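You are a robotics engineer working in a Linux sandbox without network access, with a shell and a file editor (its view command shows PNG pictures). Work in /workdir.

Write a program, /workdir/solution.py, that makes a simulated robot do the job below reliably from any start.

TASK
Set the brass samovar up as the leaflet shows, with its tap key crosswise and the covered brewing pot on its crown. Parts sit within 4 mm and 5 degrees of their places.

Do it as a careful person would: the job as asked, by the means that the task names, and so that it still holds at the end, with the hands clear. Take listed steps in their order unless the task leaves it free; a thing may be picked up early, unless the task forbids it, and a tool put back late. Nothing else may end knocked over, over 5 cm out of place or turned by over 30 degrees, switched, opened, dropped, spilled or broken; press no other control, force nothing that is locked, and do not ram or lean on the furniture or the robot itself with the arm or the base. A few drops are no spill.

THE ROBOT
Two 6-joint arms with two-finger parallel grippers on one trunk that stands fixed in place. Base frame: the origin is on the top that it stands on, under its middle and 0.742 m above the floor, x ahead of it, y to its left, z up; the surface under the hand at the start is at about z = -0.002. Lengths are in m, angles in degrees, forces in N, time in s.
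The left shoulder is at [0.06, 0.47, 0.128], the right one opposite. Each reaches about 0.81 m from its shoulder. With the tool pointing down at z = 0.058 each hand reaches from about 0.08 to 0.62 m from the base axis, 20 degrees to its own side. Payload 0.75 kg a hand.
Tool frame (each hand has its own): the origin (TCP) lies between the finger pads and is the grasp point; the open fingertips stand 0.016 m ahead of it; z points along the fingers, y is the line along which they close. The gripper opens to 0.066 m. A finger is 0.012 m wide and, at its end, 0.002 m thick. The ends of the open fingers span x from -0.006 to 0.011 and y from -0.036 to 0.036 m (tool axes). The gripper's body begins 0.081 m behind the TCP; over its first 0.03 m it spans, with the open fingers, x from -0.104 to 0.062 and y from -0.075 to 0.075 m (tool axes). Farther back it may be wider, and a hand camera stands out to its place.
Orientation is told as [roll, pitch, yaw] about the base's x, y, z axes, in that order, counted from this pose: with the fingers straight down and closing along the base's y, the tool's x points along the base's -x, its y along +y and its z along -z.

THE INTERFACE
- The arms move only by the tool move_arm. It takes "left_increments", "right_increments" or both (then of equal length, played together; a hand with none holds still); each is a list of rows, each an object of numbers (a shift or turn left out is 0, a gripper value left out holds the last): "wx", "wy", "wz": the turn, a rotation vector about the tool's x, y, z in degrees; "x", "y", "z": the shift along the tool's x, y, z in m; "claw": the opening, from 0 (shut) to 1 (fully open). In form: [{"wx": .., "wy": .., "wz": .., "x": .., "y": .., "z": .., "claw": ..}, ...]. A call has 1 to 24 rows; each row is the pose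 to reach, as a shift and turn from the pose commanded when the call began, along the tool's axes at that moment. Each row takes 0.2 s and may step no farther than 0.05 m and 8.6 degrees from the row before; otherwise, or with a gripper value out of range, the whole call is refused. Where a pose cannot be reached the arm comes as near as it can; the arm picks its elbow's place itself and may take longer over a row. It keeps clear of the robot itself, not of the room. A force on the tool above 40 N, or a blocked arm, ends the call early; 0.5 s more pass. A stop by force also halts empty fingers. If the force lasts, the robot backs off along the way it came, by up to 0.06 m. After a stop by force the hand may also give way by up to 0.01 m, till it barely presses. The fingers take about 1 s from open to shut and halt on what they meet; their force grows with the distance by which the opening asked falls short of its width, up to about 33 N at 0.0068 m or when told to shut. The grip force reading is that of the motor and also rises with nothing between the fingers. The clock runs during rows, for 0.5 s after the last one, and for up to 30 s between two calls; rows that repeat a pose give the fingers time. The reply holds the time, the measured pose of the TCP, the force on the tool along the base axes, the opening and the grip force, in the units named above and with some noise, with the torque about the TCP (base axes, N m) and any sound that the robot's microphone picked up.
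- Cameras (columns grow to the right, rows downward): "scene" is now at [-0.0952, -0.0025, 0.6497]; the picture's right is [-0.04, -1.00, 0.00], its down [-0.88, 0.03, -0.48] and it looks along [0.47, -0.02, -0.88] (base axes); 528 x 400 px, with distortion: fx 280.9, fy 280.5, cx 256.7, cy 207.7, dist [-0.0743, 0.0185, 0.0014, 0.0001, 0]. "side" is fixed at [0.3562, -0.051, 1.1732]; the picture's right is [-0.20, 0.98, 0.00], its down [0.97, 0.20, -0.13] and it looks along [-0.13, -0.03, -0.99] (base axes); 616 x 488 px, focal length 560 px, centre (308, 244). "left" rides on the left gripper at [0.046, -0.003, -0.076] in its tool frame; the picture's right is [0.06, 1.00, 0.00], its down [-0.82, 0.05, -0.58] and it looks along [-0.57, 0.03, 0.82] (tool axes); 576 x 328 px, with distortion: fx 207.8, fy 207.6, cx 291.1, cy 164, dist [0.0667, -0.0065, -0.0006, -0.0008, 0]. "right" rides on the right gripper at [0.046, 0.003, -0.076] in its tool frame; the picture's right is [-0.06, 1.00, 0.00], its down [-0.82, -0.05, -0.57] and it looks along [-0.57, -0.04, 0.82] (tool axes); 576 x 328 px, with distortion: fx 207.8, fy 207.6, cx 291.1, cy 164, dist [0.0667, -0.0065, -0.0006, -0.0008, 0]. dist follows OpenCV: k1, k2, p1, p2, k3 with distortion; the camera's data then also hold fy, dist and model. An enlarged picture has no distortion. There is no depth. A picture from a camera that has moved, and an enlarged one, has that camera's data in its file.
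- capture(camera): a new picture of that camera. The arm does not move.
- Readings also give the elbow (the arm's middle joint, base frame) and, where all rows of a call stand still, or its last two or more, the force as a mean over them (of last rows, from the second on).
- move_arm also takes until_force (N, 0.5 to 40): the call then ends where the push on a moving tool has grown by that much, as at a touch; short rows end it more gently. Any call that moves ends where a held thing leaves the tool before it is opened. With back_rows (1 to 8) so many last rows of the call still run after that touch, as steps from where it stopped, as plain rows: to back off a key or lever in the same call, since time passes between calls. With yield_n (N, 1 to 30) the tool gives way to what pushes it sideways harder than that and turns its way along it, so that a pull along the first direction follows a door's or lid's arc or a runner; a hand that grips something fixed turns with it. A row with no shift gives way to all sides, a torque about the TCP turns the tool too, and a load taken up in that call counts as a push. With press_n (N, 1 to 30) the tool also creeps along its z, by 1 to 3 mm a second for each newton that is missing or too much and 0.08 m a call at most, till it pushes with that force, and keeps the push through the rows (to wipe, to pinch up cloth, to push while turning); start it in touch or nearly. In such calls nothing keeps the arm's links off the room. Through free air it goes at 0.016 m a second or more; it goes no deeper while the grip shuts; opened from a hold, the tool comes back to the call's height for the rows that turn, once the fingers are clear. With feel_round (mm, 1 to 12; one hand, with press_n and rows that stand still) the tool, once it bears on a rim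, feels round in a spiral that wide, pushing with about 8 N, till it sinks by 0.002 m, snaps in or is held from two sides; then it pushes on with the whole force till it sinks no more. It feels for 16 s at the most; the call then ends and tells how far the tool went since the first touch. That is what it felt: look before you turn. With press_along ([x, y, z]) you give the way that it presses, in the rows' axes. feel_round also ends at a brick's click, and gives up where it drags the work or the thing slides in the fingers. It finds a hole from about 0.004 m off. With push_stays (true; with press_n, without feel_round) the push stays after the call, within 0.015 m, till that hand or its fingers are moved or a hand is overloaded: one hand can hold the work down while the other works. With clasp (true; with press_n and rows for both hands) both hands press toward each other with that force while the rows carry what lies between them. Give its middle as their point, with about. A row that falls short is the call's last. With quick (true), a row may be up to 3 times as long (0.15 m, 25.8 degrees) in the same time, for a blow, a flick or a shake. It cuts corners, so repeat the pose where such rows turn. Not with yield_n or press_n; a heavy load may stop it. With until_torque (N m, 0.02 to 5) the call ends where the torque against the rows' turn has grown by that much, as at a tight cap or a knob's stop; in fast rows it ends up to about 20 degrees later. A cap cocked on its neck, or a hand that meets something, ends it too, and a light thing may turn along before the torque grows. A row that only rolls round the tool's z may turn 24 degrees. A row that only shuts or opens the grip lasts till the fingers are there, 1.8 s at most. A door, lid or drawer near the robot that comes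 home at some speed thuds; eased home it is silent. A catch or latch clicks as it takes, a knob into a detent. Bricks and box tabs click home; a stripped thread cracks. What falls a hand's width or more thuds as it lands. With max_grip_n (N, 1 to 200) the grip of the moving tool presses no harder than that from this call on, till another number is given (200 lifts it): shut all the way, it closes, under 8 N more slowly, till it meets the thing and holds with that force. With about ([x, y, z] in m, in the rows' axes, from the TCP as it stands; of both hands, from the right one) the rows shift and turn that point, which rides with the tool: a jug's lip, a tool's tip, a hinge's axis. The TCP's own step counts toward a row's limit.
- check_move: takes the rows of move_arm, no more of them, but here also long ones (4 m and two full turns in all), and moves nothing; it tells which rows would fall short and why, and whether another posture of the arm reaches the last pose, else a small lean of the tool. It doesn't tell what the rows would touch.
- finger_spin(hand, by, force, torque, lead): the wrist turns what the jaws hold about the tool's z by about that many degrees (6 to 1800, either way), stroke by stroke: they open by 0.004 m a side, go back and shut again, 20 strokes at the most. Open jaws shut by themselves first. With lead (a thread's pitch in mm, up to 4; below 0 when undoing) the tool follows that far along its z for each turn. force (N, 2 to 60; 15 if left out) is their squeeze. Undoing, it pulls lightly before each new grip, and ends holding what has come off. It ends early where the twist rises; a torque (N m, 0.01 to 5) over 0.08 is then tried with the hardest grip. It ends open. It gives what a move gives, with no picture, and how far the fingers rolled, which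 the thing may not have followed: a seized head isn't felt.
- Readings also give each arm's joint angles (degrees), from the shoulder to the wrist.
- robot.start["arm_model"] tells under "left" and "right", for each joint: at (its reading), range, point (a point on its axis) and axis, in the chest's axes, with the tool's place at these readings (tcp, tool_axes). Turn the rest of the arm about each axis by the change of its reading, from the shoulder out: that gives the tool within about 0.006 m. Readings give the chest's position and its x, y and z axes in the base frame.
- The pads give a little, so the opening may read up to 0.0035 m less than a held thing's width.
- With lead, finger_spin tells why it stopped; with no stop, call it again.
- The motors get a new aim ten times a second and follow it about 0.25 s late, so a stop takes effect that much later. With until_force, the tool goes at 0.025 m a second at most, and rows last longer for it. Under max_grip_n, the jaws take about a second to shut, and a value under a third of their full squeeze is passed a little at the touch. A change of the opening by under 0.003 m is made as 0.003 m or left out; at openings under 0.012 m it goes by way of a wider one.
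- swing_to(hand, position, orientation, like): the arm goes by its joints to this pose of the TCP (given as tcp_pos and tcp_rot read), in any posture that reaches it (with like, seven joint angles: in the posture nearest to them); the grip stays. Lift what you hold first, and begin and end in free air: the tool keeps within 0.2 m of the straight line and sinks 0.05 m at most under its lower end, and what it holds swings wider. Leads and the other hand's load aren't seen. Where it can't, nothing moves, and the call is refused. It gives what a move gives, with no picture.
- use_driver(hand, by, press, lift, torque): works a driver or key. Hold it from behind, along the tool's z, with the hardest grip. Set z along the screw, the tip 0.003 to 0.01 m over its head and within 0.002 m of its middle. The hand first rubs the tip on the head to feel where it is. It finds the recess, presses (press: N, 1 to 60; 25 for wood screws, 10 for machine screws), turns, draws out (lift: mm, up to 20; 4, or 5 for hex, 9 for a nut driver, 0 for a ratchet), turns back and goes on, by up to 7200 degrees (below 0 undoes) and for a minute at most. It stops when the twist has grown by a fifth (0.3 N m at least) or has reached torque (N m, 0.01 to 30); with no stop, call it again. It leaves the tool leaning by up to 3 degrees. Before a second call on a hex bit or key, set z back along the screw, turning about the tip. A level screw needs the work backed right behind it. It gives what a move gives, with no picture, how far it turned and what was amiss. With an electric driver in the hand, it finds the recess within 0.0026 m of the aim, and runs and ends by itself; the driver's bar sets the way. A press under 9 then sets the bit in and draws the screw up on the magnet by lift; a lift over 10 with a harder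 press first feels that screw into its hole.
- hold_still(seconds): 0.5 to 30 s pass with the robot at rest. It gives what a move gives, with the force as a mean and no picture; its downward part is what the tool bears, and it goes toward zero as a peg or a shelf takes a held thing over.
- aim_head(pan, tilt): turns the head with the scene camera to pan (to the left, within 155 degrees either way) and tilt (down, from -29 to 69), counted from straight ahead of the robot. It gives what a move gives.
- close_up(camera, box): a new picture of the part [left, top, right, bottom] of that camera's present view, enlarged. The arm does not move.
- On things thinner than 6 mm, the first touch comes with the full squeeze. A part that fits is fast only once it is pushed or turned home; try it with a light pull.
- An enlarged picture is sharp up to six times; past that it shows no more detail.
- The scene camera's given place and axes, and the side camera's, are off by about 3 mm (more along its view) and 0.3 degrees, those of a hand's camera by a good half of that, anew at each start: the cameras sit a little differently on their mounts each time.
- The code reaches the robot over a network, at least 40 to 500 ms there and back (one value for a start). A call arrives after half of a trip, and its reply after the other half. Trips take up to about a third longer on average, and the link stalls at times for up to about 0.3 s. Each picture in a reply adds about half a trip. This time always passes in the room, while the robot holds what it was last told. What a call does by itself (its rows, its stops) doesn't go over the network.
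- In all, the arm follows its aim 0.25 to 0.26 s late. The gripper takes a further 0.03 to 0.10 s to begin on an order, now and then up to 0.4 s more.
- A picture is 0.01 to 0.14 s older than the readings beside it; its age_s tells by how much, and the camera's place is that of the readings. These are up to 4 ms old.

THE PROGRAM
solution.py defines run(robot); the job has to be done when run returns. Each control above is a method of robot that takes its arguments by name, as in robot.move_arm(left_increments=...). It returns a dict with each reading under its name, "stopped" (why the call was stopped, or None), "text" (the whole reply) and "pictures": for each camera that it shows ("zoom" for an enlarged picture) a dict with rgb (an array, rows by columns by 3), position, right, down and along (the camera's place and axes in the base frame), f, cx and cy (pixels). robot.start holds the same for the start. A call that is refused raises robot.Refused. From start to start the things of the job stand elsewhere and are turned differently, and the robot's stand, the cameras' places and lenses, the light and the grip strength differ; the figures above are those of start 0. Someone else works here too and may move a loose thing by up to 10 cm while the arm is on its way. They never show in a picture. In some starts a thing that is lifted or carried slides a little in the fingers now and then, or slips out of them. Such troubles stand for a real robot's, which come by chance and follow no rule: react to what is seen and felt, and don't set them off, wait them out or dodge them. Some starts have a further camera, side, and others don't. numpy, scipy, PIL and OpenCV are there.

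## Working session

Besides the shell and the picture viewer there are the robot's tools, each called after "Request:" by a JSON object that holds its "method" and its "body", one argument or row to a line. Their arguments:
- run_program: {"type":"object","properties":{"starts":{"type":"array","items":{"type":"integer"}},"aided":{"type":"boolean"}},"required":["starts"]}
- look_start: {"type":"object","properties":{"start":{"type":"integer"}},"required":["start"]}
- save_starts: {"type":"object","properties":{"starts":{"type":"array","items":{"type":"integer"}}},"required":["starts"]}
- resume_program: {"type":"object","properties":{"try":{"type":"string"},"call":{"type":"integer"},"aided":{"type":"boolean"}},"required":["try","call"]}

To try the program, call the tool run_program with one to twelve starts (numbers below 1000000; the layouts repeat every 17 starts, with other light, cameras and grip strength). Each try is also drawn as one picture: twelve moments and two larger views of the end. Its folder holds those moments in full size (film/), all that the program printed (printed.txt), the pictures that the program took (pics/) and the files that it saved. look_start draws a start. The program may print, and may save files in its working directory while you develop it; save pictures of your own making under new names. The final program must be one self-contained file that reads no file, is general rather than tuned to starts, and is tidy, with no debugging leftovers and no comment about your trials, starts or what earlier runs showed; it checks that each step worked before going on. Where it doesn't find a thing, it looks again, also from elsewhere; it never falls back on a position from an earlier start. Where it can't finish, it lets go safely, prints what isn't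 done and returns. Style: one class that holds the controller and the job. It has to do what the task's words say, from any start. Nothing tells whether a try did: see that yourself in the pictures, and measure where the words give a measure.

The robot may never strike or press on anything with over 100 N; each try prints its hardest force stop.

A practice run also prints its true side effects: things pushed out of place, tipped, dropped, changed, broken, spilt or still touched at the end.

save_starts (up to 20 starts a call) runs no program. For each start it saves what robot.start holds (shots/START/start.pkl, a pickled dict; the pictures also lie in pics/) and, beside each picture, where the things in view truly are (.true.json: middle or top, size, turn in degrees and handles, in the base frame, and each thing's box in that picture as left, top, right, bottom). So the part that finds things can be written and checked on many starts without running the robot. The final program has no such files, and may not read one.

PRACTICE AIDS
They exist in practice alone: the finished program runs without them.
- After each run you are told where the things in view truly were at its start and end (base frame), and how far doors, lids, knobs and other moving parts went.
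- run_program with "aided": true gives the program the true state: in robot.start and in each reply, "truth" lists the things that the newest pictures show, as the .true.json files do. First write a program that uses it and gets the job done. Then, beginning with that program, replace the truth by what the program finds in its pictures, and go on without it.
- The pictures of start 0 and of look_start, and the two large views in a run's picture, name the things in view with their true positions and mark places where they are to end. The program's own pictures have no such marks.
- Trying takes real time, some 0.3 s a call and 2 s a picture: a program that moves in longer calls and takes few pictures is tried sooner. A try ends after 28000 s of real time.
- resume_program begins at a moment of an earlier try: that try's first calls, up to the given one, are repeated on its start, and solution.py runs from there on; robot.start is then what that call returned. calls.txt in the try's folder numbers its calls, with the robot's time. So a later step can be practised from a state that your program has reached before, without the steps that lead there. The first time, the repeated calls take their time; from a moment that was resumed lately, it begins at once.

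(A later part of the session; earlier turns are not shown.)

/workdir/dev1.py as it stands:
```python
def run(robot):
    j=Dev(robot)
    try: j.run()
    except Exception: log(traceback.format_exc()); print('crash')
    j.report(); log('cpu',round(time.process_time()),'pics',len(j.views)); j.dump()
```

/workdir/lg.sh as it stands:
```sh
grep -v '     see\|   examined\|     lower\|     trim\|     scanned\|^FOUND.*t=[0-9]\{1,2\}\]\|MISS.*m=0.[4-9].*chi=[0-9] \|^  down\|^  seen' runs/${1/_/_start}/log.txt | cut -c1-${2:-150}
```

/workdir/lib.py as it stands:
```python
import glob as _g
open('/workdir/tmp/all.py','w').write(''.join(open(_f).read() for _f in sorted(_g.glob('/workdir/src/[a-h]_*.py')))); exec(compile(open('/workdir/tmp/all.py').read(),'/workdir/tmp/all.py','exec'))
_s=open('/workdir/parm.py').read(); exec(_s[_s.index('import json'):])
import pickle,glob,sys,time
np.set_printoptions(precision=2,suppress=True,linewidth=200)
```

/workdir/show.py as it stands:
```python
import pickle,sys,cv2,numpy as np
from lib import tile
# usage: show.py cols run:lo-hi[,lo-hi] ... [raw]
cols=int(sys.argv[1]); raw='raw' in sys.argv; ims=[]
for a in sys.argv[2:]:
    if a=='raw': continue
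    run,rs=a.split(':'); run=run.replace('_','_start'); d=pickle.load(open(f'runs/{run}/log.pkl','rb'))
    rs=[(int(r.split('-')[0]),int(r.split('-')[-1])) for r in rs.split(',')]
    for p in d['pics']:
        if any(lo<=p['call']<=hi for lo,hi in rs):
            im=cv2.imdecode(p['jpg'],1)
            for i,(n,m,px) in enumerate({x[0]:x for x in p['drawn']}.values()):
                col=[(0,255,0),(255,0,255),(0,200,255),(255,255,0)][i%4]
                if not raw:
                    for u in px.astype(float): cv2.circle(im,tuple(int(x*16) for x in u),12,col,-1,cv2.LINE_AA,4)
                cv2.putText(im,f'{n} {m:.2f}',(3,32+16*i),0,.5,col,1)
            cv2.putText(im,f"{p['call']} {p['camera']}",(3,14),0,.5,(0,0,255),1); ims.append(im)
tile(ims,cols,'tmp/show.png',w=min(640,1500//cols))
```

```bash
cd /workdir; for s in 14 16; do sh lg.sh 018_$s 130 | grep 'PLAN\|released\|TURNED\|BLOCK\|MOVED\|entry\|^final\|##' | sed -n '/PLAN crown/,$p'; echo; done
```

```text
PLAN crown [159 t=318] cost=5.1 right heading=270 tilt=40 spot=None turn=255
  entry crown [189 t=381] [ 0.4 -0.8 20.4 -0.7 -0.2  0.1] size=0.963
  released crown [198 t=391] [ 0.3 -0.  -0.1  0.2  0.1 -0. ] size=0.963
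PLAN pot [213 t=402] cost=4.1 right heading=0 tilt=-40 spot=None turn=0
  entry pot [246 t=468] [-0.3 -0.2 11.   0.2  0.2 -0. ] size=0.963
  released pot [254 t=476] [-1.  -1.   0.2 -0.1 -0.1  0.2] size=0.963
PLAN cover [271 t=489] cost=8.5 right heading=180 tilt=-40 spot=None turn=180
  entry cover [308 t=565] [ 0.3 -0.4  9.3  0.  -0.  -0.2] size=0.964
  released cover [316 t=574] [-0.  -0.5 -0.2 -0.  -0.2 -0.4] size=0.964
MOVED [326 t=589] crown left 0.574700653553009 0.6839593648910522 [ 1.4 -8.6 -3.7  1.3  1.  -4.3]
PLAN cover [337 t=589] cost=18.4 left heading=75 tilt=-40 spot=[460.  300.   10.1] turn=30
  entry cover [362 t=647] [-0.9  0.1 13.9  0.   0.1  0.1] size=0.964
  released cover [371 t=658] [-1.5 -2.2 -0.8  0.1 -0.4 -0.2] size=0.964
PLAN pot [390 t=670] cost=10.3 left heading=105 tilt=60 spot=[128.5 180.    1. ] turn=105
  entry pot [421 t=740] [-0.4 -0.8 14.4  0.1  0.3  0.1] size=0.964
  released pot [429 t=749] [-0.3 -0.3 -0.4 -0.1  0.2  0.1] size=0.964
MOVED [438 t=757] crown scene 0.9232387542724609 0.9278110861778259 [-1.  15.3  4.  -1.2 -0.8 -9.2]
PLAN pot [444 t=757] cost=3.7 left heading=105 tilt=60 spot=None turn=0
  entry pot [476 t=820] [ 0.5 -0.1 12.3 -0.3 -0.2  0.2] size=0.964
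  released pot [485 t=831] [ 0.4  0.4  0.8  0.2 -0.4  0.4] size=0.964
PLAN cover [501 t=843] cost=7.6 left heading=180 tilt=-40 spot=None turn=75
  entry cover [527 t=893] [-0.3 -0.1 11.9  0.  -0.2  0.2] size=0.964
  released cover [536 t=907] [-0.4  0.4 -0.1  0.3 -0.2  0.1] size=0.964
## The samovar is set up.
final key 0.7mm 1.9deg [-0.6 -0.2 -0.2  0.1  0.7  1.8]
final lid 1.3mm 0.5deg [   0.6    1.2   -0.1   -0.1    0.  -179.6]
final crown 0.4mm 0.2deg [  -0.     0.4   -0.2   -0.1    0.2 -107.4]
final pot 1.6mm 0.4deg [-1.6 -0.1  0.1  0.1  0.   0.4]
final cover 2.0mm 0.3deg [-1.9 -0.6  0.1  0.3 -0.1 75. ]

PLAN crown [156 t=326] cost=4.8 right heading=315 tilt=40 spot=None turn=225
  entry crown [187 t=390] [ 0.1  0.5 20.5  0.4  0.4 -0.3] size=0.938
  released crown [198 t=403] [ 0.1 -0.  -0.   0.  -0.  -0.4] size=0.938
PLAN pot [213 t=413] cost=4.0 right heading=180 tilt=40 spot=None turn=0
  entry pot [247 t=478] [-0.2  0.3 11.1 -0.1  0.2  0.2] size=0.937
  released pot [255 t=487] [ 0.2  1.1  0.4 -0.  -0.1 -0.3] size=0.937
PLAN cover [271 t=498] cost=10.1 left heading=345 tilt=-40 spot=None turn=270
## Setback: the cover is no longer where it was.
PLAN cover [298 t=545] cost=8.7 left heading=315 tilt=-40 spot=None turn=300
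  entry cover [330 t=625] [ 0.1 -0.4 12.   0.1  0.1 -0.1] size=0.937
  released cover [339 t=642] [ 0.1 -0.3 -0.1 -0.2  0.1 -0. ] size=0.937
MOVED [350 t=655] crown left 0.5761334300041199 0.7227727770805359 [  1.7  -7.9  -3.4   0.2   0.6 -17.6]
PLAN cover [357 t=655] cost=17.8 right heading=75 tilt=-40 spot=[ 250.  -240.     2.2] turn=60
  entry cover [391 t=729] [ 0.2  0.7 14.   0.1 -0.2  0. ] size=0.937
  released cover [399 t=739] [ 5.7  3.2 -0.8 -0.2  0.1 -0.3] size=0.936
PLAN pot [414 t=751] cost=10.5 left heading=210 tilt=-30 spot=[128.6 180.   -6.8] turn=75
  entry pot [441 t=809] [-0.2  0.5 14.9 -0.  -0.1  0. ] size=0.936
  released pot [449 t=819] [-0.1  0.3  0.3 -0.1  0.1 -0.1] size=0.936
PLAN pot [464 t=829] cost=3.8 left heading=210 tilt=-30 spot=None turn=0
  entry pot [493 t=891] [-0.7  0.7 10.1  0.2  0.1 -0. ] size=0.936
  released pot [501 t=902] [-0.8  0.5  0.3  0.1  0.2 -0. ] size=0.936
MOVED [511 t=915] crown left 0.6449031829833984 0.7714758515357971 [  2.2 -11.1  -4.4  -0.6   1.   -8.8]
PLAN pot [515 t=915] cost=10.5 left heading=105 tilt=50 spot=[128.6 180.   -6.9] turn=90
  entry pot [542 t=974] [-0.2  0.4 13.3  0.   0.1 -0.1] size=0.936
  released pot [550 t=984] [-0.4 -0.   0.1 -0.   0.2  0.1] size=0.936
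PLAN pot [565 t=995] cost=3.8 left heading=105 tilt=50 spot=None turn=0
  entry pot [597 t=1060] [ 0.9 -0.3 10.8 -0.1 -0.1 -0.1] size=0.936
  released pot [605 t=1069] [ 0.  -0.3  0.8 -0.3 -0.2 -0.4] size=0.936
MOVED [614 t=1081] crown left 0.6402655839920044 0.7445144057273865 [ 1.5 -8.3 -3.9  1.3  0.9 39.1]
PLAN cover [621 t=1081] cost=7.5 right heading=75 tilt=-40 spot=None turn=300
  entry cover [655 t=1155] [-0.2 -0.1 11.1 -0.1 -0.1  0.4] size=0.936
  released cover [664 t=1167] [-1.2 -0.2 -0.  -0.   0.7 -0.6] size=0.936
## The samovar is set up.
final key 0.7mm 0.2deg [ 0.6  0.3 -0.2 -0.1 -0.2  0. ]
final lid 0.2mm 0.2deg [   0.2    0.1    0.     0.1   -0.3 -179.9]
final crown 1.0mm 1.0deg [   0.9   -0.1   -0.4   -0.1   -1.2 -127.2]
final pot 1.3mm 0.5deg [ 0.8 -1.1  0.1  0.2 -0.  -0.5]
final cover 2.6mm 0.2deg [  1.4  -2.2   0.   -0.   -0.2 -60.5]
```

```bash
cd /workdir && python show.py 3 018_16:349-350,511 018_14:326 018_16:327-330
```

```text
(no output)
```

View /workdir/tmp/show.png

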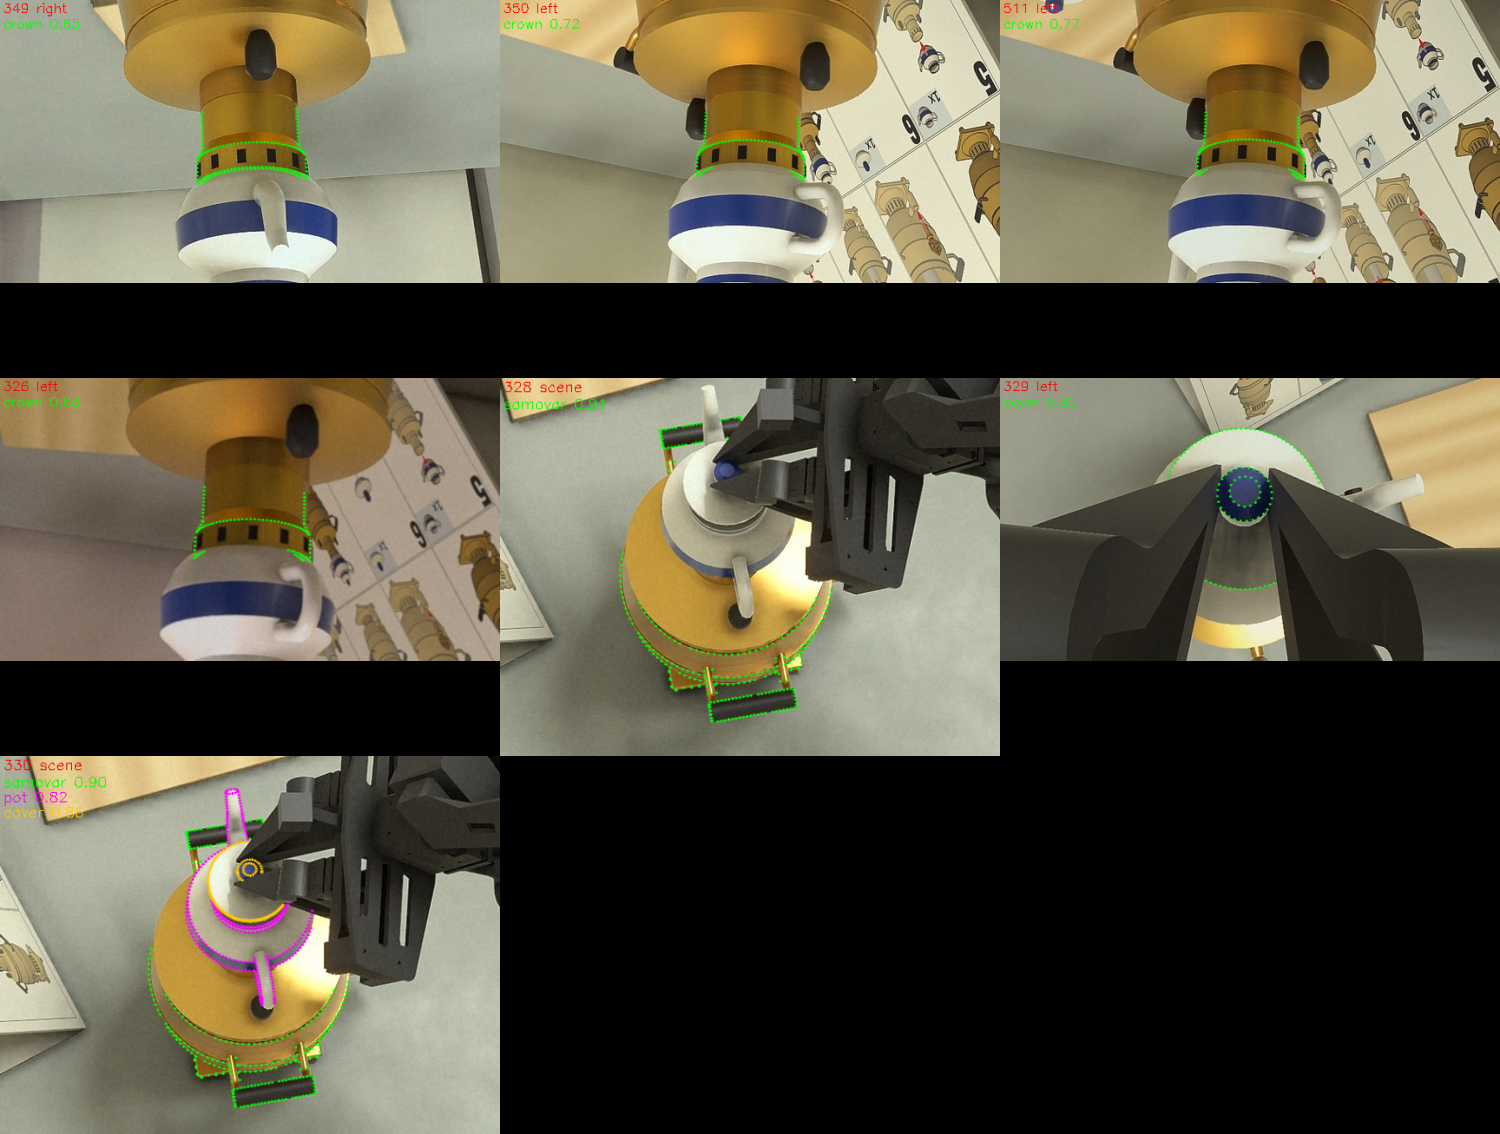

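```bash
cd /workdir && head -c 500 shots/0/pics/000_side.true.json; echo; grep -h 'MOVED' runs/018*/log.txt | cut -c1-130; grep -h 'entry pot\|down pot\|seen pot\|released pot\|final pot' runs/018_start1[458]/log.txt runs/018_start2*/log.txt | cut -c1-90
```

```text
{"time_s": 0.0, "things": [{"name": "brass charcoal samovar", "centre": [0.213, 0.026, 0.117], "size": [0.226, 0.205, 0.239], "yaw": -92.0, "tilt": 0, "foot_top_z": [-0.002, 0.237], "box": [316, 201, 427, 304]}, {"name": "brass tap key", "centre": [0.203, 0.272, 0.038], "size": [0.032, 0.019, 0.061], "yaw": -163.0, "tilt": 0, "foot_top_z": [0.007, 0.069], "box": [473, 265, 485, 280]}, {"name": "samovar ring lid", "centre": [0.369, 0.289, 0.027], "size": [0.144, 0.144, 0.039], "yaw": 109.0, "tilt
MOVED [326 t=589] crown left 0.574700653553009 0.6839593648910522 [ 1.4 -8.6 -3.7  1.3  1.  -4.3]
MOVED [438 t=757] crown scene 0.9232387542724609 0.9278110861778259 [-1.  15.3  4.  -1.2 -0.8 -9.2]
MOVED [106 t=251] key left 0.5020546317100525 0.8723451495170593 [  0.4  -3.8 -21.6  -0.5  23.   -3.1]
MOVED [141 t=318] key scene 0.7457262873649597 0.8468804359436035 [-0.4  0.4 -0.6 12.1  7.6  3.6]
MOVED [147 t=334] key left 0.6145541071891785 0.7450525164604187 [-0.5 -0.1  1.2 12.1 -8.8  1.5]
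MOVED [350 t=655] crown left 0.5761334300041199 0.7227727770805359 [  1.7  -7.9  -3.4   0.2   0.6 -17.6]
MOVED [511 t=915] crown left 0.6449031829833984 0.7714758515357971 [  2.2 -11.1  -4.4  -0.6   1.   -8.8]
MOVED [614 t=1081] crown left 0.6402655839920044 0.7445144057273865 [ 1.5 -8.3 -3.9  1.3  0.9 39.1]
MOVED [246 t=452] crown left 0.6029300689697266 0.7282194495201111 [ 1.9 -7.  -4.9 -0.4  0.9 -0. ]
MOVED [356 t=623] crown right 0.6155437231063843 0.7280867695808411 [ 1.6  8.1 -1.2  0.1  0.   0. ]
MOVED [112 t=255] key scene 0.7431491613388062 0.9056834578514099 [ 4.9  3.5 -8.   3.1 -2.6  1. ]
MOVED [291 t=500] crown left 0.601319432258606 0.7812259197235107 [ 3.1 -8.1 -2.5  2.   1.4 -5.7]
MOVED [438 t=724] crown left 0.722758412361145 0.8328656554222107 [ 2.4 -8.2 -2.9  0.8  0.4  7.4]
  entry pot [246 t=468] [-0.3 -0.2 11.   0.2  0.2 -0. ] size=0.963
  down pot [247 t=470] [-0.8 -1.2  0.1  0.5 -0.1 -0.1] size=0.963
  seen pot [250 t=470] [-0.6 -0.9  0.2  0.4 -0.2  0.1] size=0.963
  released pot [254 t=476] [-1.  -1.   0.2 -0.1 -0.1  0.2] size=0.963
  entry pot [421 t=740] [-0.4 -0.8 14.4  0.1  0.3  0.1] size=0.964
  down pot [423 t=743] [-0.4 -0.6 -0.7 -0.   0.2  0.2] size=0.964
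  seen pot [425 t=743] [-0.2 -0.4 -0.7  0.   0.1  0.2] size=0.964
  released pot [429 t=749] [-0.3 -0.3 -0.4 -0.1  0.2  0.1] size=0.964
  entry pot [476 t=820] [ 0.5 -0.1 12.3 -0.3 -0.2  0.2] size=0.964
  down pot [478 t=823] [-0.2  1.   0.2 -0.3 -0.2  0.2] size=0.964
  seen pot [481 t=823] [-0.1  0.8  0.4 -0.2 -0.2  0.2] size=0.964
  released pot [485 t=831] [ 0.4  0.4  0.8  0.2 -0.4  0.4] size=0.964
final pot 1.6mm 0.4deg [-1.6 -0.1  0.1  0.1  0.   0.4]
  entry pot [379 t=634] [ 0.3 -0.7 10.3 -0.3 -0.   0.1] size=0.958
  down pot [380 t=640] [ 0.8  0.1  0.5  0.1 -0.1 -0. ] size=0.958
  seen pot [383 t=640] [ 1.   0.   0.8  0.2 -0.1 -0.2] size=0.958
  released pot [387 t=648] [ 1.2 -0.8  1.   0.3  0.  -0.5] size=0.958
final pot 2.0mm 0.8deg [ 1.1  1.7  0.3 -0.   0.1 -0.8]
  entry pot [221 t=494] [-0.2 -0.7 10.6 -0.1  0.  -0.1] size=0.940
  down pot [222 t=496] [-0.1 -0.5  0.  -0.1 -0.2  0.2] size=0.940
  seen pot [225 t=496] [ 0.1 -0.4  0.6 -0.1 -0.1 -0.1] size=0.940
  released pot [229 t=506] [-0.  -0.5  0.5 -0.1 -0.  -0. ] size=0.940
final pot 1.2mm 0.3deg [ 1.2  0.1  0.   0.1  0.1 -0.3]
  entry pot [227 t=426] [-0.2  0.1 12.3  0.2  0.1  0.3] size=0.964
  down pot [229 t=433] [-1.3 -0.3 -0.1 -0.5 -0.2 -0.3] size=0.964
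  seen pot [232 t=433] [-1.2 -0.8  0.  -0.8 -0.3 -0.3] size=0.964
  released pot [236 t=442] [-1.3 -0.6  0.1 -0.4  0.3 -0.4] size=0.964
  entry pot [281 t=506] [ 0.2 -0.2 14.8  0.2  0.1  0.2] size=0.965
  down pot [283 t=510] [ 0.1 -2.6  0.6 -0.3  0.3  0.4] size=0.965
  seen pot [285 t=510] [ 0.1 -2.3  0.5 -0.3  0.5  0.6] size=0.965
  released pot [289 t=516] [-0.2 -2.4  0.7 -0.1  0.4  0.5] size=0.965
  entry pot [340 t=601] [ 0.3 -0.2 10.5 -0.1  0.   0.2] size=0.966
  down pot [341 t=603] [ 0.3 -0.7 -0.2  0.1 -0.4 -0.3] size=0.966
  seen pot [344 t=603] [ 0.4 -0.8  0.4  0.1 -0.4 -0.1] size=0.966
  released pot [348 t=611] [ 0.4 -0.7  0.6  0.2 -0.1  0.1] size=0.966
final pot 1.4mm 0.3deg [ 1.2 -0.5  0.2 -0.2 -0.1  0.1]
  entry pot [274 t=484] [-0.5  0.2 11.6  0.2  0.2 -0.3] size=1.063
  down pot [276 t=486] [-0.4  0.6  0.4  0.4 -0.5  0. ] size=1.063
  seen pot [279 t=486] [-0.6  0.6  0.7  0.2 -0.1  0.1] size=1.063
  released pot [283 t=493] [-0.7  0.8  0.6  0.1  0.2  0.2] size=1.063
  entry pot [327 t=558] [-0.2 -0.6 13.9 -0.  -0.2 -0.3] size=1.063
  down pot [329 t=561] [-0.9  0.2 -0.4  0.3 -0.1 -0.6] size=1.063
  seen pot [331 t=561] [-0.3  0.4  0.4  0.3 -0.1 -0.6] size=1.063
  released pot [335 t=566] [ 0.3 -0.3 -0.1  0.1  0.  -0.6] size=1.063
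  entry pot [421 t=706] [ 0.6  0.1 12.   0.  -0.4 -0.1] size=1.063
  down pot [423 t=708] [ 1.9 -0.3 -0.2  0.2 -0.7 -0.3] size=1.063
  seen pot [426 t=708] [ 1.4 -0.4  0.3  0.1 -0.5 -0.4] size=1.063
  released pot [430 t=715] [ 1.1 -0.5  0.4 -0.2 -0.  -0.4] size=1.063
  entry pot [476 t=783] [ 0.3  0.  13.8 -0.2 -0.   0.1] size=1.063
  down pot [478 t=787] [-0.4  1.3  0.6  0.  -0.1  0. ] size=1.063
  seen pot [480 t=787] [ 0.   1.   0.8  0.  -0.1 -0.1] size=1.063
  released pot [484 t=792] [ 0.5  0.9  0.5  0.1  0.1 -0. ] size=1.063
  entry pot [538 t=880] [ 0.4  0.2 10.2  0.2  0.1 -0.1] size=1.063
  down pot [539 t=881] [-0.5  0.  -0.1 -0.   0.1 -0.1] size=1.063
  seen pot [542 t=881] [-0.5 -0.   0.4 -0.   0.1 -0.3] size=1.063
  released pot [546 t=890] [-0.5  0.2  0.4 -0.2  0.2 -0.5] size=1.063
final pot 0.4mm 0.5deg [ 0.1 -0.4  0.1 -0.2  0.  -0.4]
```

```bash
cd /workdir && cat mk.sh && wc -l src/*.py && cat src/a_geom.py src/b_shapes.py
```

```text
cd /workdir
if [ "$1" = final ]; then cat src/*.py > solution.py; else cat src/[a-h]_*.py dev_base.py dev1.py $@ > solution.py; fi
python -c "import ast;ast.parse(open('solution.py').read())"
  223 src/a_geom.py
   72 src/b_shapes.py
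  234 src/c_vision.py
   98 src/d_arm.py
  104 src/e_task.py
  451 src/f_job.py
  107 src/g_find.py
  312 src/h_work.py
    4 src/z_run.py
 1605 total
from copy import deepcopy
from functools import lru_cache
from itertools import product
from types import SimpleNamespace

import cv2
import numpy as np
from scipy.spatial import ConvexHull, KDTree
from scipy.spatial.transform import Rotation

MM = 1e-3
DEG = np.pi / 180
X, Y, Z = np.eye(3)


# ---------------------------------------------------------------- poses

def unit(v):
    v = np.asarray(v, float)
    return v / (np.linalg.norm(v, axis=-1, keepdims=True) + 1e-12)


def turn(vector):
    return cv2.Rodrigues(np.asarray(vector, float).reshape(3))[0]


def turn_of(R):
    return Rotation.from_matrix(R[:3, :3]).as_rotvec()


def pose(R=None, t=(0, 0, 0)):
    T = np.eye(4)
    if R is not None:
        T[:3, :3] = R
    T[:3, 3] = t
    return T


def inverse(T):
    return pose(T[:3, :3].T, -T[:3, :3].T @ T[:3, 3])


def carry(T, points):
    return np.asarray(points, float) @ T[:3, :3].T + T[:3, 3]


def nudged(T, step):
    """T shifted by step[:3] and turned about its own origin by step[3:6], along the outer axes."""
    return pose(turn(step[3:6]) @ T[:3, :3], T[:3, 3] + step[:3])


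def gap(A, B):
    """The step that takes B to A."""
    return np.r_[A[:3, 3] - B[:3, 3], turn_of(A[:3, :3] @ B[:3, :3].T)]


def swing(a, b):
    """The least turn that takes direction a to direction b."""
    a, b = unit(a), unit(b)
    axis = np.cross(a, b)
    if np.linalg.norm(axis) < 1e-9:
        axis = np.cross(a, X if abs(a[0]) < 0.9 else Y)
    return turn(unit(axis) * angle(a, b))


def angle(a, b):
    return float(np.arccos(np.clip(unit(a) @ unit(b), -1, 1)))


def heading(v):
    return float(np.arctan2(v[1], v[0]))


def wrap(a, period=2 * np.pi):
    return (a + period / 2) % period - period / 2


# ---------------------------------------------------------------- shapes

BRASS, WHITE, BLUE, BLACK, OTHER = range(5)


def lathe(profile, rings, colour, at=(0, 0, 0), axis=Z, step=2.0):
    """A turned piece. profile is [(r, z)] in mm, running up its outside; rings are the corners that show as lines."""
    F, at = swing(Z, axis), np.asarray(at, float)
    colours = colour if isinstance(colour, list) else [colour] * (len(profile) - 1)
    piece = SimpleNamespace(cones=[], blocks=[], edges=[], skin=[])
    for (r0, z0), (r1, z1), c in zip(profile, profile[1:], colours):
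        z1 = z1 if abs(z1 - z0) > 0.02 else z0 + 0.02
        piece.cones.append(np.r_[at, F.ravel(), r0, z0, r1, z1, step])
        n = int(np.pi * (r0 + r1) * np.hypot(r1 - r0, z1 - z0) / (2.5 * step) ** 2) + 1
        k = np.arange(n)
        u, a = 0.15 + 0.7 * (k + 0.5) / n, k * 2.39996
        out = np.c_[np.cos(a), np.sin(a), 0 * a]
        points = out * (r0 + u * (r1 - r0))[:, None] + np.outer(z0 + u * (z1 - z0), Z)
        normals = unit(out * (z1 - z0) - Z * (r1 - r0))
        piece.skin.append(np.c_[points @ F.T + at, normals @ F.T, np.full(n, c)])
    for ring in rings:
        r, z = profile[ring] if isinstance(ring, int) else ring
        a = np.linspace(0, 2 * np.pi, max(12, 4 * round(np.pi * round(r) / step / 2)), endpoint=False)
        points = np.c_[r * np.cos(a), r * np.sin(a), z + 0 * a]
        piece.edges.append(np.c_[points @ F.T + at, np.c_[-np.sin(a), np.cos(a), 0 * a] @ F.T])
    return piece


def rod(a, b, r, colour, rings=(), r_end=None, step=2.0):
    a, b = np.asarray(a, float), np.asarray(b, float)
    h = np.linalg.norm(b - a)
    return lathe([(0, 0), (r, 0), (r_end or r, h), (0, h)], rings, colour, a, b - a, step)


def wire(*corners, step=2.0):
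    """Lines from corner to corner."""
    piece = SimpleNamespace(cones=[], blocks=[], edges=[], skin=[])
    for a, b in zip(np.array(corners[:-1], float), np.array(corners[1:], float)):
        count = max(2, round(np.linalg.norm(b - a) / step))
        piece.edges.append(np.c_[a + np.outer((np.arange(count) + 0.5) / count, b - a), np.tile(unit(b - a), (count, 1))])
    return piece


def block(points, colour=BLACK, step=25.0):
    """The convex hull of the points."""
    points = np.asarray(points, float)
    hull = ConvexHull(points)
    skin = [np.c_[points, np.zeros((len(points), 3)), np.full(len(points), OTHER)]]
    for (a, b, c), plane in zip(points[hull.simplices], hull.equations):
        k = np.arange(round(np.linalg.norm(np.cross(b - a, c - a)) / 2 / step ** 2))
        u, v = np.sqrt((k + 0.5) / max(len(k), 1)), (k * 0.618 + 0.3) % 1
        skin.append(np.c_[a + np.outer(u, b - a) + np.outer(u * v, c - b), np.tile([*plane[:3], colour], (len(k), 1))])
    return SimpleNamespace(cones=[], blocks=[np.unique(hull.equations.round(4), axis=0)], edges=[], skin=skin)


def box(xs, ys, zs):
    return block(list(product(xs, ys, zs)))


def plate(corners, half, colour, holes=(), step=2.0):
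    """A convex plate. corners lie in its middle plane, and half leads from there to one face."""
    corners, half = np.asarray(corners, float), np.asarray(half, float)
    piece = block([*(corners + half), *(corners - half)], colour, 2.5 * step)
    for face in (half, -half):
        piece.edges += wire(*(corners + face), corners[0] + face, step=step).edges
        for centre, r in holes:
            piece.edges += lathe([(r, 0)], [0], colour, centre + face, half, step).edges
    for corner in corners:
        piece.edges += wire(corner - half, corner + half, step=step).edges
    return piece


def shape(*pieces):
    """Joins pieces. Lengths stay in mm at the nominal size."""
    def joined(field, width):
        rows = [np.atleast_2d(row) for piece in pieces for row in getattr(piece, field)]
        return np.vstack(rows) if rows else np.zeros((0, width))

    cones, skin = joined("cones", 17), joined("skin", 7)
    r0, z0, r1, z1, step = cones[:, 12:].T
    counts = np.where(abs(z1 - z0) > 0.5, np.maximum(1, np.round(np.hypot(r1 - r0, z1 - z0) / step)), 0).astype(int)
    hull = np.vstack([joined("edges", 6)[:, :3], skin[:, :3]])
    middle = (hull.min(0) + hull.max(0)) / 2
    return SimpleNamespace(
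        at=cones[:, :3], axes=cones[:, 3:12].reshape(-1, 3, 3), r0=r0, z0=z0, dr=r1 - r0, dz=z1 - z0,
        flank=np.repeat(np.arange(len(cones)), counts),
        flank_u=np.concatenate([(np.arange(n) + 0.5) / max(n, 1) for n in counts] + [[]]),
        blocks=[b for piece in pieces for b in piece.blocks], edges=joined("edges", 6), skin=skin, hull=hull,
        middle=middle, radius=np.linalg.norm(hull - middle, axis=1).max())


def hidden(form, points, eye, margin=0.8):
    """Which points the shape hides from the eye; all in the shape's own frame."""
    rays = eye - points
    length = np.linalg.norm(rays, axis=1)
    rays = rays / length[:, None]
    out = np.zeros(len(points), bool)
    if not (np.linalg.norm(np.cross(form.middle - eye, rays), axis=1) < form.radius).any():
        return out
    if len(form.at):
        axes = form.axes.transpose(1, 2, 0).reshape(3, -1)
        o = (points @ axes).reshape(len(points), 3, -1) - np.einsum("ni,nij->jn", form.at, form.axes)
        d = (rays @ axes).reshape(len(points), 3, -1)
        slope = form.dr / form.dz
        r, rd = form.r0 + slope * (o[:, 2] - form.z0), slope * d[:, 2]
        a = d[:, 0] ** 2 + d[:, 1] ** 2 - rd ** 2 + 1e-12
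        b = o[:, 0] * d[:, 0] + o[:, 1] * d[:, 1] - r * rd
        square = b * b - a * (o[:, 0] ** 2 + o[:, 1] ** 2 - r * r)
        root = np.sqrt(np.maximum(square, 0))
        for t in ((-b - root) / a, (-b + root) / a):
            u = (o[:, 2] + t * d[:, 2] - form.z0) / form.dz
            out |= ((square > 0) & (t > margin) & (t < length[:, None]) & (u >= 0) & (u <= 1)).any(1)
    for planes in form.blocks:
        if (planes[:, :3] @ eye + planes[:, 3]).max() > 2:
            speed = rays @ planes[:, :3].T + 1e-12
            t = -(points @ planes[:, :3].T + planes[:, 3]) / speed
            enter = np.maximum(np.where(speed < 0, t, -np.inf).max(1), margin / 4)
            out |= enter < np.minimum(np.where(speed > 0, t, np.inf).min(1), length)
    return out


def outline(form, eye):
    """Points and directions of the shape's lines as seen from the eye, and where to test whether they show."""
    i, u = form.flank, form.flank_u
    e = np.einsum("ni,nij->nj", eye - form.at[i], form.axes[i])
    cos = (form.r0[i] + form.dr[i] / form.dz[i] * (e[:, 2] - form.z0[i])) / (np.hypot(e[:, 0], e[:, 1]) + 1e-9)
    keep = np.tile((abs(cos) < 0.97) & (form.dz[i] > 0), 2)
    half = np.arccos(np.clip(cos, -1, 1))
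    a = (np.tile(np.arctan2(e[:, 1], e[:, 0]), 2) + np.r_[half, -half])[keep]
    i, u = np.tile(i, 2)[keep], np.tile(u, 2)[keep]
    out = form.axes[i, :, 0] * np.cos(a)[:, None] + form.axes[i, :, 1] * np.sin(a)[:, None]
    up, dr, dz = form.axes[i, :, 2], form.dr[i, None], form.dz[i, None]
    points = form.at[i] + out * (form.r0[i, None] + u[:, None] * dr) + up * (form.z0[i, None] + u[:, None] * dz)
    return (np.vstack([form.edges[:, :3], points]), np.vstack([form.edges[:, 3:], unit(out * dr + up * dz)]),
            np.vstack([form.edges[:, :3], points + 0.1 * unit(out * dz - up * dr)]))


def distance(form, T, points, far=0.1):
    """How near the blocks of a full-size shape come to the points, up to far."""
    local = (points - T[:3, 3]) @ T[:3, :3] / MM
    local = local[((local - form.middle) ** 2).sum(1) < (form.radius + far / MM) ** 2].T
    return min((planes[:, :3] @ local + planes[:, 3:]).max(0).min(initial=far / MM) for planes in form.blocks) * MM


def corners_of(form, T, size=1.0):
    return carry(T, form.hull * size * MM)


def make_shapes():
    """The things at their nominal size. The samovar's tap points along -y, and the pot's spout along x."""
    both = (1, -1)
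    body = [
        lathe([(0, 13), (43, 13), (31, 21), (31, 43), (59, 63), (73, 99.6), (75, 129.6), (67, 166.5), (66, 167),
               (66, 180), (62.8, 180), (62.8, 166), (70, 128), (52, 67), (0, 67)], [5, 6, 7, 9, 10], BRASS, step=4),
        lathe([(21.3, 67), (21.3, 223), (19.8, 226.2), (18.5, 226.2), (18.5, 67)], [2, 3], OTHER, step=2.5),
        lathe([(0, 46), (4, 46), (5, 58), (10.4, 66), (10.4, 90), (6.8, 90), (6.8, 67), (0, 67)], [4, 5], BRASS,
              at=(0, -108, 0), step=1.5),
        rod((0, -60, 78), (0, -95, 78), 5.8, BRASS, step=3),
        plate([(-51.3, -51.3, 10.5), (51.3, -51.3, 10.5), (51.3, 51.3, 10.5), (-51.3, 51.3, 10.5)], (0, 0, 2.5), BRASS, step=6),
        *[rod((100 * s, -28.8, 152), (100 * s, 28.8, 152), 6.6, BLACK, (1, 2), step=2.5) for s in both],
        *[rod((66 * s, 25 * t, 142), (88 * s, 25 * t, 142), 2.8, BRASS, step=6) for s in both for t in both]]
    key = [
        lathe([(0, 0), (4, 0), (5.4, 3), (5.4, 22), (8.95, 22), (8.95, 25), (5, 28), (0, 28)], [1, 4, 5], BRASS, step=1.2),
        plate([(-5.2, 0, 28), (5.2, 0, 28), (15, 0, 36), (15, 0, 48), (0, 0, 58), (-15, 0, 48), (-15, 0, 36)],
              (0, -2.5, 0), BRASS, [((7, 0, 41), 3.9), ((-7, 0, 41), 3.9), ((0, 0, 50), 2.9)], step=1.5)]
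    lid = [
        lathe([(57, 7), (57, 0), (60, 0), (60, 7), (67.9, 7), (67.9, 10), (26.45, 20), (26.45, 35), (22.45, 35),
               (22.45, 17), (57, 7)], [2, 4, 5, 6, 7, 8, 9], BRASS, step=3),
        *[lathe([(5, 13), (7.75, 21), (7.75, 32.5), (4.5, 37), (0, 37)], [0, 3], BLACK, at=(50 * s, 0, 0)) for s in both]]
    crown = [lathe([(22.4, 0), (25.8, 0), (25.8, 22), (29, 29), (29, 42), (26, 42), (26, 29), (22.4, 22), (22.4, 0)],
                   [0, 1, 3, 4, 5, 6, 7], BRASS)]
    spout = [((40, 0, 23.6), 7.2), ((55.5, 0, 31.6), 5.7), ((59.8, 0, 50), 4.7), ((70, 0, 60), 3.9)]
    handle = [(-38, 0, 47.6), (-56.6, 0, 51.4), (-65.1, 0, 46.7), (-66.6, 0, 34.5), (-58.7, 0, 24.5), (-40, 0, 21.2)]
    pot = [
        lathe([(0, 0), (22.8, 0), (22.8, 5.3), (34, 12), (41.5, 27), (40, 41.8), (24.5, 55), (24.5, 61), (24.5, 64.8),
               (24.5, 66), (20.8, 66), (20.8, 55), (37, 40), (30, 12), (0, 8)], [1, 4, 5, 6, 7, 8, 9, 10, 11],
              [WHITE] * 4 + [BLUE, WHITE, WHITE, BLUE, WHITE, WHITE] + [OTHER] * 4, step=2.5),
        *[rod(a, b, r, WHITE, (2,) if b == spout[-1][0] else (), r_end) for (a, r), (b, r_end) in zip(spout, spout[1:])],
        *[rod(a, b, 3.9, WHITE) for a, b in zip(handle, handle[1:])]]
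    cover = [lathe([(0, 0), (17.5, 0), (20, 3.4), (20, 7), (25.45, 7), (25.45, 10), (6, 15), (7.3, 18.5), (7.3, 27),
                    (4, 30), (0, 30)], [1, 4, 5, 6, 8, 9], [WHITE] * 6 + [BLUE] * 4, step=1.5)]
    up, out = np.array([0, 0.502, 0.865]), np.array([0, -0.865, 0.502])
    prints = [(-151, 194, 26, BRASS), (50, 60, 24, BRASS), (150.5, 72.5, 32, BRASS), (151, 201, 15, BRASS),
              (120, 283, 12, WHITE), (185, 200, 12, WHITE), (-185, 85, 12, WHITE), (-20, 70, 12, WHITE)]
    leaflet = [
        plate([u * X + v * up + 6 * Z for u, v in ((-210, 0), (210, 0), (210, 301), (-210, 301))], 0.5 * out, OTHER, step=6),
        *[lathe([(r, 0.6), (0, 0.7)], [0] * (r > 30), colour, u * X + v * up + 6 * Z, out, 3) for u, v, r, colour in prints]]
    peg = [lathe([(0, 0), (13.6, 0), (13.6, 24), (6, 24), (6, 4), (0, 4)], [1, 2, 3], [BRASS] * 3 + [OTHER] * 2, step=1.5)]
    fingers = [line for s in both for line in (
        wire((8, 33.2 * s, 15.7), (-1.3, 32.9 * s, 14.7), (-24, 39.3 * s, -43.4), step=1.5),
        wire((8.3, 34.6 * s, 15.1), (18.5, 49.9 * s, -28.5), step=1.5))]
    upper_arm = [box((-20, 20), (-20, 20), (120, 270)), box((-22, 80), (-42, 42), (265, 325))]
    forearm = [box((-18, 18), (-18, 18), (0, 160)), box((-24, 24), (-32, 32), (150, 305))]
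    stand = [rod((0, 0, 0), (0, 0, 105), 52, BLACK, step=6), rod((0, 0, 105), (-190, 0, 560), 19, BLACK, step=6),
             box((-190, -80), (-65, 65), (600, 710))]
    for y in (470, -470):
        stand += [rod((60, y, 0), (60, y, 150), 68, BLACK, step=6), box((-140, 160), (y - 100, y + 100), (0, 12)),
                  box((-130, 0), (y - 50, y + 50), (12, 65))]
    return {name: shape(*pieces) for name, pieces in dict(
        samovar=body, key=key, lid=lid, crown=crown, pot=pot, cover=cover, leaflet=leaflet, peg=peg, fingers=fingers,
        upper_arm=upper_arm, forearm=forearm, stand=stand).items()}


@lru_cache(None)
def hand_shape(opening):
    """The hand in its tool frame, open by so many mm."""
    finger = np.array([(8, 0, 15.7), (-1.3, 0, 14.7), (8, 2.5, 15.7), (-1.3, 2.5, 14.7), (22, 6.1, -40), (22, 23, -40),
                       (-27.5, 7.5, -53), (-27.5, 25, -53), (-20, 8.7, -64), (-20, 25, -64), (22, 8.7, -64), (22, 25, -64)])
    pieces = [box((-37, 29), (-75, 75), (-106, -76)), box((38, 60), (-12, 12), (-95, -72)),
              box((-117, -40), (-22, 22), (-139, -92)), box((-40, 35), (-35, 35), (-230, -100))]
    for s in (1, -1):
        span = s * (opening / 2 + np.array([6, 27]))
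        pieces += [block((finger + (0, opening / 2, 0)) * (1, s, 1)), box((18, 30), span, (-64, -40)),
                   box((-20, 18), span - s * np.array([10, 0]), (-80, -64))]
    return shape(*pieces)


SHAPES = make_shapes()
```

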